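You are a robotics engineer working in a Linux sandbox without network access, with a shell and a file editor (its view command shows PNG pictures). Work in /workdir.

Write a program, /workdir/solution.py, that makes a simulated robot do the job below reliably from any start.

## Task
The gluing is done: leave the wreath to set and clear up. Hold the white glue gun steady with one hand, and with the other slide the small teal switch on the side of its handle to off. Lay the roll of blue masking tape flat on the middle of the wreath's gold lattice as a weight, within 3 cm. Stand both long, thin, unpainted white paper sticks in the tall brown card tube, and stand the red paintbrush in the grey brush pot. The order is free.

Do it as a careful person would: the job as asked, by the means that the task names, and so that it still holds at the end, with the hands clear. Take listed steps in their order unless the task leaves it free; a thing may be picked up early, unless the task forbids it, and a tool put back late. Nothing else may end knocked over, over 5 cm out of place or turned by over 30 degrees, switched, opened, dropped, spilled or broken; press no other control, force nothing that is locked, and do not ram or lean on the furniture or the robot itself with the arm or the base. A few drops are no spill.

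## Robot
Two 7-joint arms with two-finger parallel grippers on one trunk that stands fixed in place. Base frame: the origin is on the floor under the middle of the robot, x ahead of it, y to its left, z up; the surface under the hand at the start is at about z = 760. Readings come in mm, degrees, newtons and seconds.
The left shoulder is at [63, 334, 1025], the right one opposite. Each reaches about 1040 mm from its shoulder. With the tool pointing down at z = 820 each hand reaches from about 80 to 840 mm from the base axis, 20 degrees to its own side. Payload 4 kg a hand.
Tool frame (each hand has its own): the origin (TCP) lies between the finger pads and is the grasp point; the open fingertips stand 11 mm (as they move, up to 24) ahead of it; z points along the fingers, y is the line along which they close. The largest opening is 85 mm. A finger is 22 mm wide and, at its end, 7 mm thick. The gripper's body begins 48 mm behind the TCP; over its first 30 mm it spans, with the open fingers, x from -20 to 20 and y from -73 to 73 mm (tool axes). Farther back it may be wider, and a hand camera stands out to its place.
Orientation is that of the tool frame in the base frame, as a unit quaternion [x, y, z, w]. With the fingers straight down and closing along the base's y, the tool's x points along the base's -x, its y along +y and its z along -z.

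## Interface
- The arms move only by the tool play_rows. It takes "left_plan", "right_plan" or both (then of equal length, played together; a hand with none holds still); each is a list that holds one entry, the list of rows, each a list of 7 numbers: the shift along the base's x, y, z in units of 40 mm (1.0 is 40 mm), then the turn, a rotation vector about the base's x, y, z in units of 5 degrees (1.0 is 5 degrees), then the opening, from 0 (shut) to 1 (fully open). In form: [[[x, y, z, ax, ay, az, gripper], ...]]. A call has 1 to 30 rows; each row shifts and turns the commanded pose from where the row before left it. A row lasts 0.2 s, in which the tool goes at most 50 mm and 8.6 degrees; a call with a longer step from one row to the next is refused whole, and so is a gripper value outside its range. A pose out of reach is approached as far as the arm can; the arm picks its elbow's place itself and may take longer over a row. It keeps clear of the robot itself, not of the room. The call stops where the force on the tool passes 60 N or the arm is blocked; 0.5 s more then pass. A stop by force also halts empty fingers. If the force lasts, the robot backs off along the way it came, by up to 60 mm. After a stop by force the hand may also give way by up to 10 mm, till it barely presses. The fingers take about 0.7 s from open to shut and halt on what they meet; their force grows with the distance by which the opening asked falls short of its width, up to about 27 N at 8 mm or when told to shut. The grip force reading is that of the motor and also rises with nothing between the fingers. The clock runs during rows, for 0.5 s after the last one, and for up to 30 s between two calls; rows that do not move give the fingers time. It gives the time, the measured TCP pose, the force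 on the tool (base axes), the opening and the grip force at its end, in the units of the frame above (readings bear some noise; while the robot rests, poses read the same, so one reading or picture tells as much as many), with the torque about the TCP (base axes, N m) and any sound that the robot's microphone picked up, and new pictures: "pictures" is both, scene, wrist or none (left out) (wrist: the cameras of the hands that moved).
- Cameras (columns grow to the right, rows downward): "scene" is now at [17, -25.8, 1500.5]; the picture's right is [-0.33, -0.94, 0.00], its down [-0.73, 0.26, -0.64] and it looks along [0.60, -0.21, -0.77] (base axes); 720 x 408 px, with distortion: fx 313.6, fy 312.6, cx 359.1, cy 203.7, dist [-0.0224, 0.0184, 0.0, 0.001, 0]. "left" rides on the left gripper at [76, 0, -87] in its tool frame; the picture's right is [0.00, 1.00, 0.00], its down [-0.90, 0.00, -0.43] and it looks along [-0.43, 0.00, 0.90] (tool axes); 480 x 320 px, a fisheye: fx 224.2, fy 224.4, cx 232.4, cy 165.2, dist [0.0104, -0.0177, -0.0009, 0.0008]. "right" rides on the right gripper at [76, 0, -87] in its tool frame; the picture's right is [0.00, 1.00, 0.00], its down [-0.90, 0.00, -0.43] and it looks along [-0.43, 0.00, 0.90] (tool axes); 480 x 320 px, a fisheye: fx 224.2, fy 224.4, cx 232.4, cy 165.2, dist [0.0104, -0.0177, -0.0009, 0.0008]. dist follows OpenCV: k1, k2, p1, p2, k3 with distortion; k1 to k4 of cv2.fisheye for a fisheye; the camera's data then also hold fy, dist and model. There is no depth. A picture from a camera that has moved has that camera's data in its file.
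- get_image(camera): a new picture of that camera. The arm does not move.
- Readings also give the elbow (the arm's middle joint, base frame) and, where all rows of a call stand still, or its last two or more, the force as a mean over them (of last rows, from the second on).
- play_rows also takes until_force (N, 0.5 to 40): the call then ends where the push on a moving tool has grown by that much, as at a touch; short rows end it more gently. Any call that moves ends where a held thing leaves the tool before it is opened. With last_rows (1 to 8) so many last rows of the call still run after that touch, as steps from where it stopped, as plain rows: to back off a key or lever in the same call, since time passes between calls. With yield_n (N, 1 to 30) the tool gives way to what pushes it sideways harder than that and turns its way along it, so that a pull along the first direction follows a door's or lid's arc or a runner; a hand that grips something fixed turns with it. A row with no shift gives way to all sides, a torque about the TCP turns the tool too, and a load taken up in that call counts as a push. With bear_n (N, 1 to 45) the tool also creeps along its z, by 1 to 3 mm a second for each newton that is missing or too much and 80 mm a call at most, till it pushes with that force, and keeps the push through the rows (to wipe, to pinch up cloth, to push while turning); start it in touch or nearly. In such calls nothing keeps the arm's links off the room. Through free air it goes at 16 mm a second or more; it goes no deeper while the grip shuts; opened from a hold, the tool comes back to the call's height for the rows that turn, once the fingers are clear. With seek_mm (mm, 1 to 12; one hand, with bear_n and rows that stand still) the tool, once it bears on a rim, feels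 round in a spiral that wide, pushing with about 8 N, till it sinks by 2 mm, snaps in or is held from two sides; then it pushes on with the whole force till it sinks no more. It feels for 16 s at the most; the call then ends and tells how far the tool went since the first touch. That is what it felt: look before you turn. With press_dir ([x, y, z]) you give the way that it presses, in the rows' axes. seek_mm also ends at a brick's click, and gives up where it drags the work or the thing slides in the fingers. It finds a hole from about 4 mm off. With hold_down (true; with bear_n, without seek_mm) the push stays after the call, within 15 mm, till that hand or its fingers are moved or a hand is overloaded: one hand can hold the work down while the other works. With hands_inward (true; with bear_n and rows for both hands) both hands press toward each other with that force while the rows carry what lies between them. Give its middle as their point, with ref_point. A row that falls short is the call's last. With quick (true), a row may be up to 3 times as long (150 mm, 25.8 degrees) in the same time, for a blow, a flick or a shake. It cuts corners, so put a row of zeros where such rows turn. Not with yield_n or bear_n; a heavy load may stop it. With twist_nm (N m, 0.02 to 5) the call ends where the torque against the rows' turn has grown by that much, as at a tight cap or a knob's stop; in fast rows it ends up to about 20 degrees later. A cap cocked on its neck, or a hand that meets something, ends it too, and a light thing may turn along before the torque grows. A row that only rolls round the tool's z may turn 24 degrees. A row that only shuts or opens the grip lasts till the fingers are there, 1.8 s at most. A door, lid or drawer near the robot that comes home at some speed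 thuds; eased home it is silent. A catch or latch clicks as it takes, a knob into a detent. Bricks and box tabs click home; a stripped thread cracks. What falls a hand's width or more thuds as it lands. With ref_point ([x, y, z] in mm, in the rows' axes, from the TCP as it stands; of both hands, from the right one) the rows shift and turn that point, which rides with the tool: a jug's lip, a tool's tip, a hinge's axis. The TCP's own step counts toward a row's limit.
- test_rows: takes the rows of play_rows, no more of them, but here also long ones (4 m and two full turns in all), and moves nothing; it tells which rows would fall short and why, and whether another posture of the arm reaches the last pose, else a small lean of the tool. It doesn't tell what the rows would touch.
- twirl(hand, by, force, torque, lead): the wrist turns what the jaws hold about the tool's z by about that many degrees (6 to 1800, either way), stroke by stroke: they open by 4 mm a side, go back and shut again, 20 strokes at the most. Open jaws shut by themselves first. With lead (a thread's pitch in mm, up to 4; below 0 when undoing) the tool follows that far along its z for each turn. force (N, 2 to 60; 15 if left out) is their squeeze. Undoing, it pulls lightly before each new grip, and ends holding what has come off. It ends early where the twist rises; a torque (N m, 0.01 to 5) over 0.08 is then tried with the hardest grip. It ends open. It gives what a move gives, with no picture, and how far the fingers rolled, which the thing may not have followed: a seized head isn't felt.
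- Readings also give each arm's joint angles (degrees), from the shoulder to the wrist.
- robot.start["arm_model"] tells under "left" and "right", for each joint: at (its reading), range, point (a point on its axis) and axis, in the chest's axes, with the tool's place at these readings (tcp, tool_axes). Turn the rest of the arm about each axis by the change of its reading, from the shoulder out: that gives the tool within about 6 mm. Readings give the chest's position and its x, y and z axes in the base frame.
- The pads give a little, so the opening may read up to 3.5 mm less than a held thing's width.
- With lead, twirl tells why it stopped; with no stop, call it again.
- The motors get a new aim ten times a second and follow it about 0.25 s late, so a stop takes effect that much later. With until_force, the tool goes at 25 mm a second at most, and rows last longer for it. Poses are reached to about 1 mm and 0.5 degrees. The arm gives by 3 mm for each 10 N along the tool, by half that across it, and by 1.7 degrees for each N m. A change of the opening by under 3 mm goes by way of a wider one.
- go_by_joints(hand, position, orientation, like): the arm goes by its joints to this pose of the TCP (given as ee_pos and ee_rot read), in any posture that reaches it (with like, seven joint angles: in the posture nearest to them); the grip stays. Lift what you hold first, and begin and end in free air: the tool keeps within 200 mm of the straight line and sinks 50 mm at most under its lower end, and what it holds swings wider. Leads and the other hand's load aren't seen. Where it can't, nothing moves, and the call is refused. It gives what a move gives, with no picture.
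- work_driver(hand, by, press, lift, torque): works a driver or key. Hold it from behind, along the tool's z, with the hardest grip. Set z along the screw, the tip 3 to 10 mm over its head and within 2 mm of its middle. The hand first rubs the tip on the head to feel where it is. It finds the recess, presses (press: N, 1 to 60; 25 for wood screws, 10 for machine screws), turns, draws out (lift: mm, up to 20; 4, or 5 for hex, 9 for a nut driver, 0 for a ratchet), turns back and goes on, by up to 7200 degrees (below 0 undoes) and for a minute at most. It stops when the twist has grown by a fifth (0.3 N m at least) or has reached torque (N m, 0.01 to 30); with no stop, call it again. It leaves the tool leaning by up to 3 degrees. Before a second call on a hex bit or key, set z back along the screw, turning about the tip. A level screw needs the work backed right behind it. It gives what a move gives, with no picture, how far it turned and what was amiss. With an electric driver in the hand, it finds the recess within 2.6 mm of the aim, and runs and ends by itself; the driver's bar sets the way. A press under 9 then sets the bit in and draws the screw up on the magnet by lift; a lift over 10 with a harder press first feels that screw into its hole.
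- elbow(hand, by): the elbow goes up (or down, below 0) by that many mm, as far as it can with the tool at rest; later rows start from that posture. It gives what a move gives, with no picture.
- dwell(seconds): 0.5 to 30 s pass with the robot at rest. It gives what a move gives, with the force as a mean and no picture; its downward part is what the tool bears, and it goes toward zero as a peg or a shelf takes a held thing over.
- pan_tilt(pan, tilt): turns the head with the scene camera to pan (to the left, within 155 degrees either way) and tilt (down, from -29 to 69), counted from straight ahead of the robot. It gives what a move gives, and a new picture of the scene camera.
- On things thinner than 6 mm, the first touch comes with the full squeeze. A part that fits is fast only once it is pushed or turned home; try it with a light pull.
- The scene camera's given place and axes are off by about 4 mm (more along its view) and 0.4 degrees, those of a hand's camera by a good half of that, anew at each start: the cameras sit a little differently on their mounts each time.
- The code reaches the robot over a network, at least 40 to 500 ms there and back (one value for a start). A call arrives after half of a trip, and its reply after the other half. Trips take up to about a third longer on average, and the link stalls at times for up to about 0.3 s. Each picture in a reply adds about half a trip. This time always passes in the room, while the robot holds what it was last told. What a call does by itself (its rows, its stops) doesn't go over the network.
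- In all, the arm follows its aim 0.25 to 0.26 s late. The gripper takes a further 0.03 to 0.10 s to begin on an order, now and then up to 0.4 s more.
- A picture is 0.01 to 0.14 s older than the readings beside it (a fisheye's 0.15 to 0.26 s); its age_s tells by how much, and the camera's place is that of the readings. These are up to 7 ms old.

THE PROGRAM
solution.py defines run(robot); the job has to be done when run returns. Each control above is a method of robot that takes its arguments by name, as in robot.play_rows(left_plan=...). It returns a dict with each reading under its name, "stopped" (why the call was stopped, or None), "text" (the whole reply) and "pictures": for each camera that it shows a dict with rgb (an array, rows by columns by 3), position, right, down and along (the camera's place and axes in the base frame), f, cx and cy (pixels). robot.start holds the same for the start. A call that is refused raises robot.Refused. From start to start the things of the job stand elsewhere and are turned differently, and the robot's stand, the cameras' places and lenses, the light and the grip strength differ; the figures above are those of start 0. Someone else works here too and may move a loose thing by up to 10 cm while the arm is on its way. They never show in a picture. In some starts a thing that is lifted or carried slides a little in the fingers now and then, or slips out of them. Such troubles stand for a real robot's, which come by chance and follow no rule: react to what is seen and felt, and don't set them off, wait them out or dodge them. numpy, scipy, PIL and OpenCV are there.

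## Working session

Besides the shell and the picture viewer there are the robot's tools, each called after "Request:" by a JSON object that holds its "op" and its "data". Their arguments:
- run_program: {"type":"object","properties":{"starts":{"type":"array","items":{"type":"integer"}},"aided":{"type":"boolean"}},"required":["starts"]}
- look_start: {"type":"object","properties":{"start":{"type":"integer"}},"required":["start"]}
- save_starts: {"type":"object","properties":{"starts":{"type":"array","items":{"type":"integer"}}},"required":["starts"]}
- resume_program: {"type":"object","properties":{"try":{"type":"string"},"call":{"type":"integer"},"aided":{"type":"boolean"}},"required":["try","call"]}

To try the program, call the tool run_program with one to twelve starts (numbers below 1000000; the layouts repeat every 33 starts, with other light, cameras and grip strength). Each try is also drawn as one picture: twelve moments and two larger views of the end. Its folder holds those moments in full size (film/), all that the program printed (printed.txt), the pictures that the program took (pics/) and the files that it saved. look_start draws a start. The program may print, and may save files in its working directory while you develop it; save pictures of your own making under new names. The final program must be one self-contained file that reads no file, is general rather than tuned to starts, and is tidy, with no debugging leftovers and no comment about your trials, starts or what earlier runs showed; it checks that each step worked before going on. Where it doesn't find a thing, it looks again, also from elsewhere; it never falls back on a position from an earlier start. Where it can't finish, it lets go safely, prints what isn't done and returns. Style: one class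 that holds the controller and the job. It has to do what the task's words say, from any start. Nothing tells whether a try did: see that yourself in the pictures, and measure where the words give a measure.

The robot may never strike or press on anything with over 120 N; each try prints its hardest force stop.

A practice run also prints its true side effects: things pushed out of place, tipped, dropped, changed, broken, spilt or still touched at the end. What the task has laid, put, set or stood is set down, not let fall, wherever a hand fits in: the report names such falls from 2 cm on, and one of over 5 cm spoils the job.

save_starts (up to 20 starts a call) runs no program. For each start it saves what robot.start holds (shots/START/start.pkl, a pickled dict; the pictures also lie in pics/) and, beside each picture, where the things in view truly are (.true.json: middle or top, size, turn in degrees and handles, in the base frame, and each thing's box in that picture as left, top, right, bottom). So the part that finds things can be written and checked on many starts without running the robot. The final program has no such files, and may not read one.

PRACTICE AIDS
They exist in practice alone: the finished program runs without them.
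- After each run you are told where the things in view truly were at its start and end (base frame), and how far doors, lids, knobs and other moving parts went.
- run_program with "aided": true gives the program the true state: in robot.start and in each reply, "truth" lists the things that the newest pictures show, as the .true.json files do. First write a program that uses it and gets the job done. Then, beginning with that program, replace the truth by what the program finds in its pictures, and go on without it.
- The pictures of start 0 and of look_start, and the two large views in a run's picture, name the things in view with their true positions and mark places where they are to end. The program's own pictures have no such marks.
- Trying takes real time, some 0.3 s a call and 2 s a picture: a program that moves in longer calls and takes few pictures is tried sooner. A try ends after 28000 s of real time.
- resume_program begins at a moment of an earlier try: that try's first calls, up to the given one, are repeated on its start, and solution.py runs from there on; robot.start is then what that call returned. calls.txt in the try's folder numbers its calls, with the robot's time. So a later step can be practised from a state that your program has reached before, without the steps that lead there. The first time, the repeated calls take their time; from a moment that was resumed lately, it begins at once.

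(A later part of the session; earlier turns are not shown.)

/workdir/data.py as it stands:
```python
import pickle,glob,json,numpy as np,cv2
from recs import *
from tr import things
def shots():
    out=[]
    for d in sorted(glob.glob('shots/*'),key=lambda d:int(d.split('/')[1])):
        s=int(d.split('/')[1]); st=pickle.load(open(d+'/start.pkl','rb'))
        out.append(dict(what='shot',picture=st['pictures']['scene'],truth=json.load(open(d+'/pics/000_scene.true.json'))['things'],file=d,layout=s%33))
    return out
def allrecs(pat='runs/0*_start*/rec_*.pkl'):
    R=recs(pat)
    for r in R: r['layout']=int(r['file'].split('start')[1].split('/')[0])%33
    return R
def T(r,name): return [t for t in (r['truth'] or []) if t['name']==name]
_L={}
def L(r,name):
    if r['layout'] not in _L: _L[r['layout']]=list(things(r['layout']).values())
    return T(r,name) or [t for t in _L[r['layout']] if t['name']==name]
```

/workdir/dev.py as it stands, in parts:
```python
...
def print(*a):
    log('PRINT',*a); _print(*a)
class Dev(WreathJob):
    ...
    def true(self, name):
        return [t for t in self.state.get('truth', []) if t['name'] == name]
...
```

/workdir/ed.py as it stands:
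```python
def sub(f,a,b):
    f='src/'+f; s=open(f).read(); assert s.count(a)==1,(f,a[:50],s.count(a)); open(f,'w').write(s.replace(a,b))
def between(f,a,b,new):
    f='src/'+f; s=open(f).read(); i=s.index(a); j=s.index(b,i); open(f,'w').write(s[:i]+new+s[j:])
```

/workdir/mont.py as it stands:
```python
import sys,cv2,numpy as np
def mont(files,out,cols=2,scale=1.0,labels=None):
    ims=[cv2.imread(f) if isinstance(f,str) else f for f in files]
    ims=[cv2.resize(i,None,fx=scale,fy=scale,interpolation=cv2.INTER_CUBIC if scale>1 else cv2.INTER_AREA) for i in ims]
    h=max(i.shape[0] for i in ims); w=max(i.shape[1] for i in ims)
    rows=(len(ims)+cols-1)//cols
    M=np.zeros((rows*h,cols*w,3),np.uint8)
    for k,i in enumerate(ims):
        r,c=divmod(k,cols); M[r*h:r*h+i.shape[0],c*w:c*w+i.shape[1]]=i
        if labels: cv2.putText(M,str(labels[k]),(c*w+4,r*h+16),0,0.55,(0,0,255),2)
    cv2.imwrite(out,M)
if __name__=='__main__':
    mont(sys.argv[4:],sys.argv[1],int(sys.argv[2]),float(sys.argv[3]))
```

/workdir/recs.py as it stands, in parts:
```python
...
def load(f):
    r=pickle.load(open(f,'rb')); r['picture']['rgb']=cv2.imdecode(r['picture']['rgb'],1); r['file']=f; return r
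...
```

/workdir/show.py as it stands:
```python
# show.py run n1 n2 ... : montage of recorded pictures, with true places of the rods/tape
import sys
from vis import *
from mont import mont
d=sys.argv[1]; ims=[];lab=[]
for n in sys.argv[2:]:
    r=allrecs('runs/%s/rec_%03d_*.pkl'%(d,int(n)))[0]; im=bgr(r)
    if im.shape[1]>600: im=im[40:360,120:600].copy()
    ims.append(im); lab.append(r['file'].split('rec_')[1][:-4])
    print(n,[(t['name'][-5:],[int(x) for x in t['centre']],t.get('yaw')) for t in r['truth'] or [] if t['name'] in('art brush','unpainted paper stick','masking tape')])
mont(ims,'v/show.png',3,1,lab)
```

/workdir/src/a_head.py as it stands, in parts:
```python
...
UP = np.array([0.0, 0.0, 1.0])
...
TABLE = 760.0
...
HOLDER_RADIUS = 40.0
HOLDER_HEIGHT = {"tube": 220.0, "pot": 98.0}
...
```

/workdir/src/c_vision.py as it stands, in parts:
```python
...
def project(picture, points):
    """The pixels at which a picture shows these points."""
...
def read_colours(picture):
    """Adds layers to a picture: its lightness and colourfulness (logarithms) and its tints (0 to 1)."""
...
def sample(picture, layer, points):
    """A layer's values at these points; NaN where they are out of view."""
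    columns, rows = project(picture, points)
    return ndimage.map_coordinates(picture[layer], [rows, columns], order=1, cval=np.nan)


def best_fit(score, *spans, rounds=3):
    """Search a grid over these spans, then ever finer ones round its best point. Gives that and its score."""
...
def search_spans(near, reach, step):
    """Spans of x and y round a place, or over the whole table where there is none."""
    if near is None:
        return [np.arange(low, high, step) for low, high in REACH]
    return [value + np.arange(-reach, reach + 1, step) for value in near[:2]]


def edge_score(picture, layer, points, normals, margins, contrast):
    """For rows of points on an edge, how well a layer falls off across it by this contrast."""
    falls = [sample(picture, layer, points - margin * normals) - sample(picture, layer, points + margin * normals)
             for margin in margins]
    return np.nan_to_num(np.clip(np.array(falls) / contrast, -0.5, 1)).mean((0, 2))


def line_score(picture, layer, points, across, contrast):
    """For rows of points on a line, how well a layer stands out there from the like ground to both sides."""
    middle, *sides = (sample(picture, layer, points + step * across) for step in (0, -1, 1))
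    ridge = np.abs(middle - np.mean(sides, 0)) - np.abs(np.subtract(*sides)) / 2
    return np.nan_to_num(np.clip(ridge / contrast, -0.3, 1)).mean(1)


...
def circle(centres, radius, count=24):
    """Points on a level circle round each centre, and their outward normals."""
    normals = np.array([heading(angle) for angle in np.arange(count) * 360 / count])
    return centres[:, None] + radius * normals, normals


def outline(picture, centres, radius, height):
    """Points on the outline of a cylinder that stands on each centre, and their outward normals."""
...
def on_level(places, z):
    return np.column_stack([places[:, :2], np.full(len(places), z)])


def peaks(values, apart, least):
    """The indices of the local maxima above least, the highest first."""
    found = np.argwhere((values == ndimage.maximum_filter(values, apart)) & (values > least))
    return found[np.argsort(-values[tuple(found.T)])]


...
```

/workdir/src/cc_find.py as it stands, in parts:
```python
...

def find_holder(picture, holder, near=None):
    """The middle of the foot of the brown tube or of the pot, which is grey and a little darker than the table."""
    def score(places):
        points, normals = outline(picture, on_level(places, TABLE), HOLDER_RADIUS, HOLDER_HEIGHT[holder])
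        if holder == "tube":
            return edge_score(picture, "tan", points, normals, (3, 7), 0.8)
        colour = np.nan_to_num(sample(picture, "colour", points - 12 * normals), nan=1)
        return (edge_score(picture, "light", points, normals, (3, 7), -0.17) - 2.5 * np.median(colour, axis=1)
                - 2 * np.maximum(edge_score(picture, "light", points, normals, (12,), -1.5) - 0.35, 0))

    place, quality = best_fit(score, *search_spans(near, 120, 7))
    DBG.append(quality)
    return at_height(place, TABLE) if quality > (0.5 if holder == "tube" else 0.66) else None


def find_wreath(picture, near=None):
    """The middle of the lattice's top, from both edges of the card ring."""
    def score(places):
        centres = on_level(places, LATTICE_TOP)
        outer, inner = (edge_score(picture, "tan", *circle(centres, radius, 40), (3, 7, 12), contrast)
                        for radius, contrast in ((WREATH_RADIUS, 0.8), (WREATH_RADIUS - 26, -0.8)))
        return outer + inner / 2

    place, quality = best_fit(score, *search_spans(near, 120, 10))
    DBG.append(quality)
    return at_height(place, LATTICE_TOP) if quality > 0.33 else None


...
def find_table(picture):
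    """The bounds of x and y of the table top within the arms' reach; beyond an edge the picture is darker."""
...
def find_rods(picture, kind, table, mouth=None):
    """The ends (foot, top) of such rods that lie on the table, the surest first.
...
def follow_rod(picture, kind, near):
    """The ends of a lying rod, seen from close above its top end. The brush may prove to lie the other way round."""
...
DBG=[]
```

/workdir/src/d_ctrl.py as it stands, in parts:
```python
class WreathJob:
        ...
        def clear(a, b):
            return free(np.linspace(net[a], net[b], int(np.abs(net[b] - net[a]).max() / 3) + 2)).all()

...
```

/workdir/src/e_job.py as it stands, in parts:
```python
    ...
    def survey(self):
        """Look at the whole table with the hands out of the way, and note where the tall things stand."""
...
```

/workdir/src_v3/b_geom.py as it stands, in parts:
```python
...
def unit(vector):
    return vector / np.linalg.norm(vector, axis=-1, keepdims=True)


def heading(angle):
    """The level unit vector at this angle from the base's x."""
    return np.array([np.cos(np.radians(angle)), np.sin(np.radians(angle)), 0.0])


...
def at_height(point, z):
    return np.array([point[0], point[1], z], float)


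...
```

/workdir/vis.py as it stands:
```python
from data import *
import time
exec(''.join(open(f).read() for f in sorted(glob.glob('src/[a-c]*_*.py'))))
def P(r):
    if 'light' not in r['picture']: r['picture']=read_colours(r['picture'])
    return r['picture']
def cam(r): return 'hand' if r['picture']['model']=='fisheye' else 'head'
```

Request:
{"op": "save_starts", "data": {"starts": [220,221,222,223,224,225,226,227,228,229,230,231,232,233,234,235,236,237,238,239]}}

```text
shots/220: start.pkl, pics/000_scene.true.json, pics/000_right.true.json, pics/000_left.true.json
shots/221: start.pkl, pics/000_scene.true.json, pics/000_right.true.json, pics/000_left.true.json
shots/222: start.pkl, pics/000_scene.true.json, pics/000_right.true.json, pics/000_left.true.json
shots/223: start.pkl, pics/000_scene.true.json, pics/000_right.true.json, pics/000_left.true.json
shots/224: start.pkl, pics/000_scene.true.json, pics/000_right.true.json, pics/000_left.true.json
shots/225: start.pkl, pics/000_scene.true.json, pics/000_right.true.json, pics/000_left.true.json
shots/226: start.pkl, pics/000_scene.true.json, pics/000_right.true.json, pics/000_left.true.json
shots/227: start.pkl, pics/000_scene.true.json, pics/000_right.true.json, pics/000_left.true.json
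shots/228: start.pkl, pics/000_scene.true.json, pics/000_right.true.json, pics/000_left.true.json
shots/229: start.pkl, pics/000_scene.true.json, pics/000_right.true.json, pics/000_left.true.json
shots/230: start.pkl, pics/000_scene.true.json, pics/000_right.true.json, pics/000_left.true.json
shots/231: start.pkl, pics/000_scene.true.json, pics/000_right.true.json, pics/000_left.true.json
shots/232: start.pkl, pics/000_scene.true.json, pics/000_right.true.json, pics/000_left.true.json
shots/233: start.pkl, pics/000_scene.true.json, pics/000_right.true.json, pics/000_left.true.json
shots/234: start.pkl, pics/000_scene.true.json, pics/000_right.true.json, pics/000_left.true.json
shots/235: start.pkl, pics/000_scene.true.json, pics/000_right.true.json, pics/000_left.true.json
shots/236: start.pkl, pics/000_scene.true.json, pics/000_right.true.json, pics/000_left.true.json
shots/237: start.pkl, pics/000_scene.true.json, pics/000_right.true.json, pics/000_left.true.json
shots/238: start.pkl, pics/000_scene.true.json, pics/000_right.true.json, pics/000_left.true.json
shots/239: start.pkl, pics/000_scene.true.json, pics/000_right.true.json, pics/000_left.true.json
```

Request:
{"op": "save_starts", "data": {"starts": [240,241,242,243,244,245,246,247,248,249,250,251,252,253,254,255,256,257,258,259]}}

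```text
shots/240: start.pkl, pics/000_scene.true.json, pics/000_right.true.json, pics/000_left.true.json
shots/241: start.pkl, pics/000_scene.true.json, pics/000_right.true.json, pics/000_left.true.json
shots/242: start.pkl, pics/000_scene.true.json, pics/000_right.true.json, pics/000_left.true.json
shots/243: start.pkl, pics/000_scene.true.json, pics/000_right.true.json, pics/000_left.true.json
shots/244: start.pkl, pics/000_scene.true.json, pics/000_right.true.json, pics/000_left.true.json
shots/245: start.pkl, pics/000_scene.true.json, pics/000_right.true.json, pics/000_left.true.json
shots/246: start.pkl, pics/000_scene.true.json, pics/000_right.true.json, pics/000_left.true.json
shots/247: start.pkl, pics/000_scene.true.json, pics/000_right.true.json, pics/000_left.true.json
shots/248: start.pkl, pics/000_scene.true.json, pics/000_right.true.json, pics/000_left.true.json
shots/249: start.pkl, pics/000_scene.true.json, pics/000_right.true.json, pics/000_left.true.json
shots/250: start.pkl, pics/000_scene.true.json, pics/000_right.true.json, pics/000_left.true.json
shots/251: start.pkl, pics/000_scene.true.json, pics/000_right.true.json, pics/000_left.true.json
shots/252: start.pkl, pics/000_scene.true.json, pics/000_right.true.json, pics/000_left.true.json
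shots/253: start.pkl, pics/000_scene.true.json, pics/000_right.true.json, pics/000_left.true.json
shots/254: start.pkl, pics/000_scene.true.json, pics/000_right.true.json, pics/000_left.true.json
shots/255: start.pkl, pics/000_scene.true.json, pics/000_right.true.json, pics/000_left.true.json
shots/256: start.pkl, pics/000_scene.true.json, pics/000_right.true.json, pics/000_left.true.json
shots/257: start.pkl, pics/000_scene.true.json, pics/000_right.true.json, pics/000_left.true.json
shots/258: start.pkl, pics/000_scene.true.json, pics/000_right.true.json, pics/000_left.true.json
shots/259: start.pkl, pics/000_scene.true.json, pics/000_right.true.json, pics/000_left.true.json
```

```bash
cd /workdir && cat tr.py && cat > pots.py <<'E'
# pictures with the true place of the pot
from vis import *
def allshots(cams=('scene',)):
    out=[]
    for d in sorted(glob.glob('shots/*'),key=lambda d:int(d.split('/')[1])):
        s=int(d.split('/')[1]); st=pickle.load(open(d+'/start.pkl','rb'))
        for c in cams:
            out.append(dict(what='shot',picture=st['pictures'][c],truth=json.load(open(d+'/pics/000_%s.true.json'%c))['things'],file='%d%s'%(s,c[0]),layout=s%33))
    return out
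def overviews():
    R=[]
    for d in sorted(glob.glob('runs/0*_start*')):
        f=sorted(glob.glob(d+'/rec_*find_table.pkl')+glob.glob(d+'/rec_*survey.pkl'))
        for g in f[:1]+f[-1:]:
            r=allrecs(g)[0]; r['file']=g[6:8]+'_'+g.split('start')[1].split('/')[0]+'/'+g.split('rec_')[1][:3]; R.append(r)
    return R
def inview(p,c,h=98):
    u,v=project(p,np.array([at_height(c,TABLE),at_height(c,TABLE+h)])); H,W=p['rgb'].shape[:2]
    return min(u)>25 and max(u)<W-25 and min(v)>20 and max(v)<H-20
if __name__=='__main__':
    from mont import mont
    R=overviews()[::2]+allshots(); X=[]
    for r in R:
        t=T(r,'brush pot')
        if not t or not inview(r['picture'],t[0]['centre']): continue
        c=np.array(t[0]['centre']); DBG.clear(); find_holder(P(r),'pot',c)
        u,v=project(r['picture'],c[None]); u,v=int(u[0]),int(v[0])
        X.append((DBG[0],r['file'],cv2.copyMakeBorder(bgr(r),32,32,32,32,0)[v:v+64,u:u+64]))
    X.sort(key=lambda x:x[0]); print(len(X),np.round([x[0] for x in X],2))
    S=X[:32]+X[32::max(1,(len(X)-32)//8)][:8]
    mont([x[2] for x in S],'v/pots.png',10,2.4,['%s %.2f'%(x[1][:5],x[0]) for x in S])
E
python3 pots.py
```

```text
import json,pickle,glob
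def things(s):
    th={}
    for c in ['scene','left','right']:
        for t in json.load(open(f'shots/{s}/pics/000_{c}.true.json'))['things']:
            k=(t['name'],tuple(t.get('centre',t.get('top',[0]))))
            if k not in th or len(t)>len(th[k]): th[k]=t
    return th
if __name__=='__main__':
  for s in range(33):
    th=things(s)
    o=[]
    for k in sorted(th):
        t=th[k]; o.append('%s(%d,%d|%s)'%(k[0].split()[-1][:5],k[1][0],k[1][1],int(t.get('yaw',999))))
    print(s,' '.join(o))
  print(things(4))
  import collections
  d=collections.defaultdict(set)
  for s in range(33):
    for k,t in things(s).items(): d[k[0]].add((str(t.get('size')),str(t.get('foot_top_z')),t.get('tilt')))
  for k in d: print(k,d[k])
142 [0.59 0.63 0.63 0.64 0.64 0.66 0.67 0.69 0.69 0.69 0.74 0.75 0.75 0.75
 0.76 0.77 0.78 0.78 0.79 0.79 0.79 0.79 0.79 0.8  0.8  0.8  0.8  0.8
 0.8  0.81 0.81 0.81 0.81 0.81 0.82 0.82 0.82 0.83 0.83 0.83 0.83 0.83
 0.83 0.83 0.84 0.84 0.84 0.84 0.84 0.84 0.84 0.84 0.85 0.85 0.85 0.85
 0.85 0.85 0.86 0.86 0.86 0.86 0.86 0.86 0.86 0.87 0.87 0.87 0.87 0.87
 0.87 0.87 0.87 0.87 0.87 0.87 0.87 0.87 0.87 0.87 0.87 0.88 0.88 0.88
 0.88 0.88 0.88 0.88 0.89 0.89 0.89 0.89 0.89 0.89 0.89 0.89 0.89 0.89
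 0.89 0.89 0.89 0.89 0.89 0.9  0.9  0.9  0.9  0.9  0.9  0.9  0.9  0.91
 0.91 0.91 0.91 0.91 0.91 0.91 0.91 0.92 0.92 0.92 0.92 0.92 0.92 0.92
 0.92 0.92 0.93 0.93 0.93 0.93 0.93 0.93 0.93 0.93 0.93 0.94 0.94 0.94
 0.94 0.95]
```

View /workdir/v/pots.png

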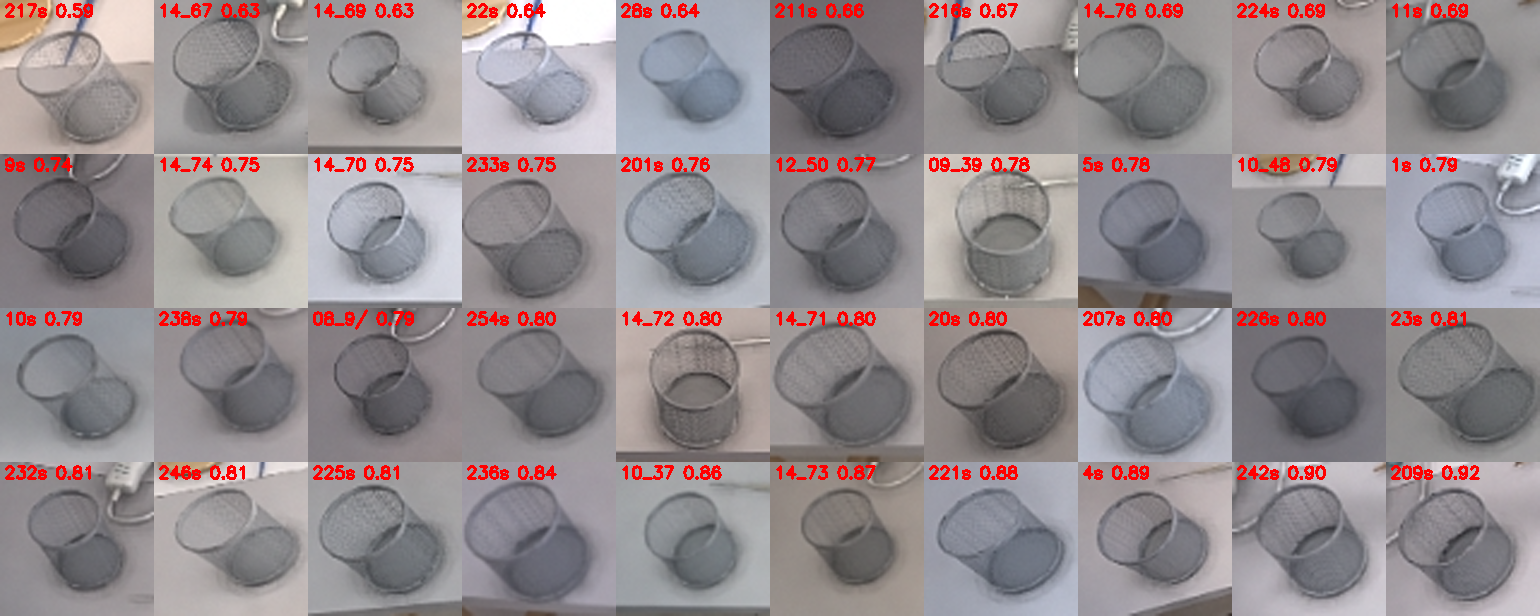

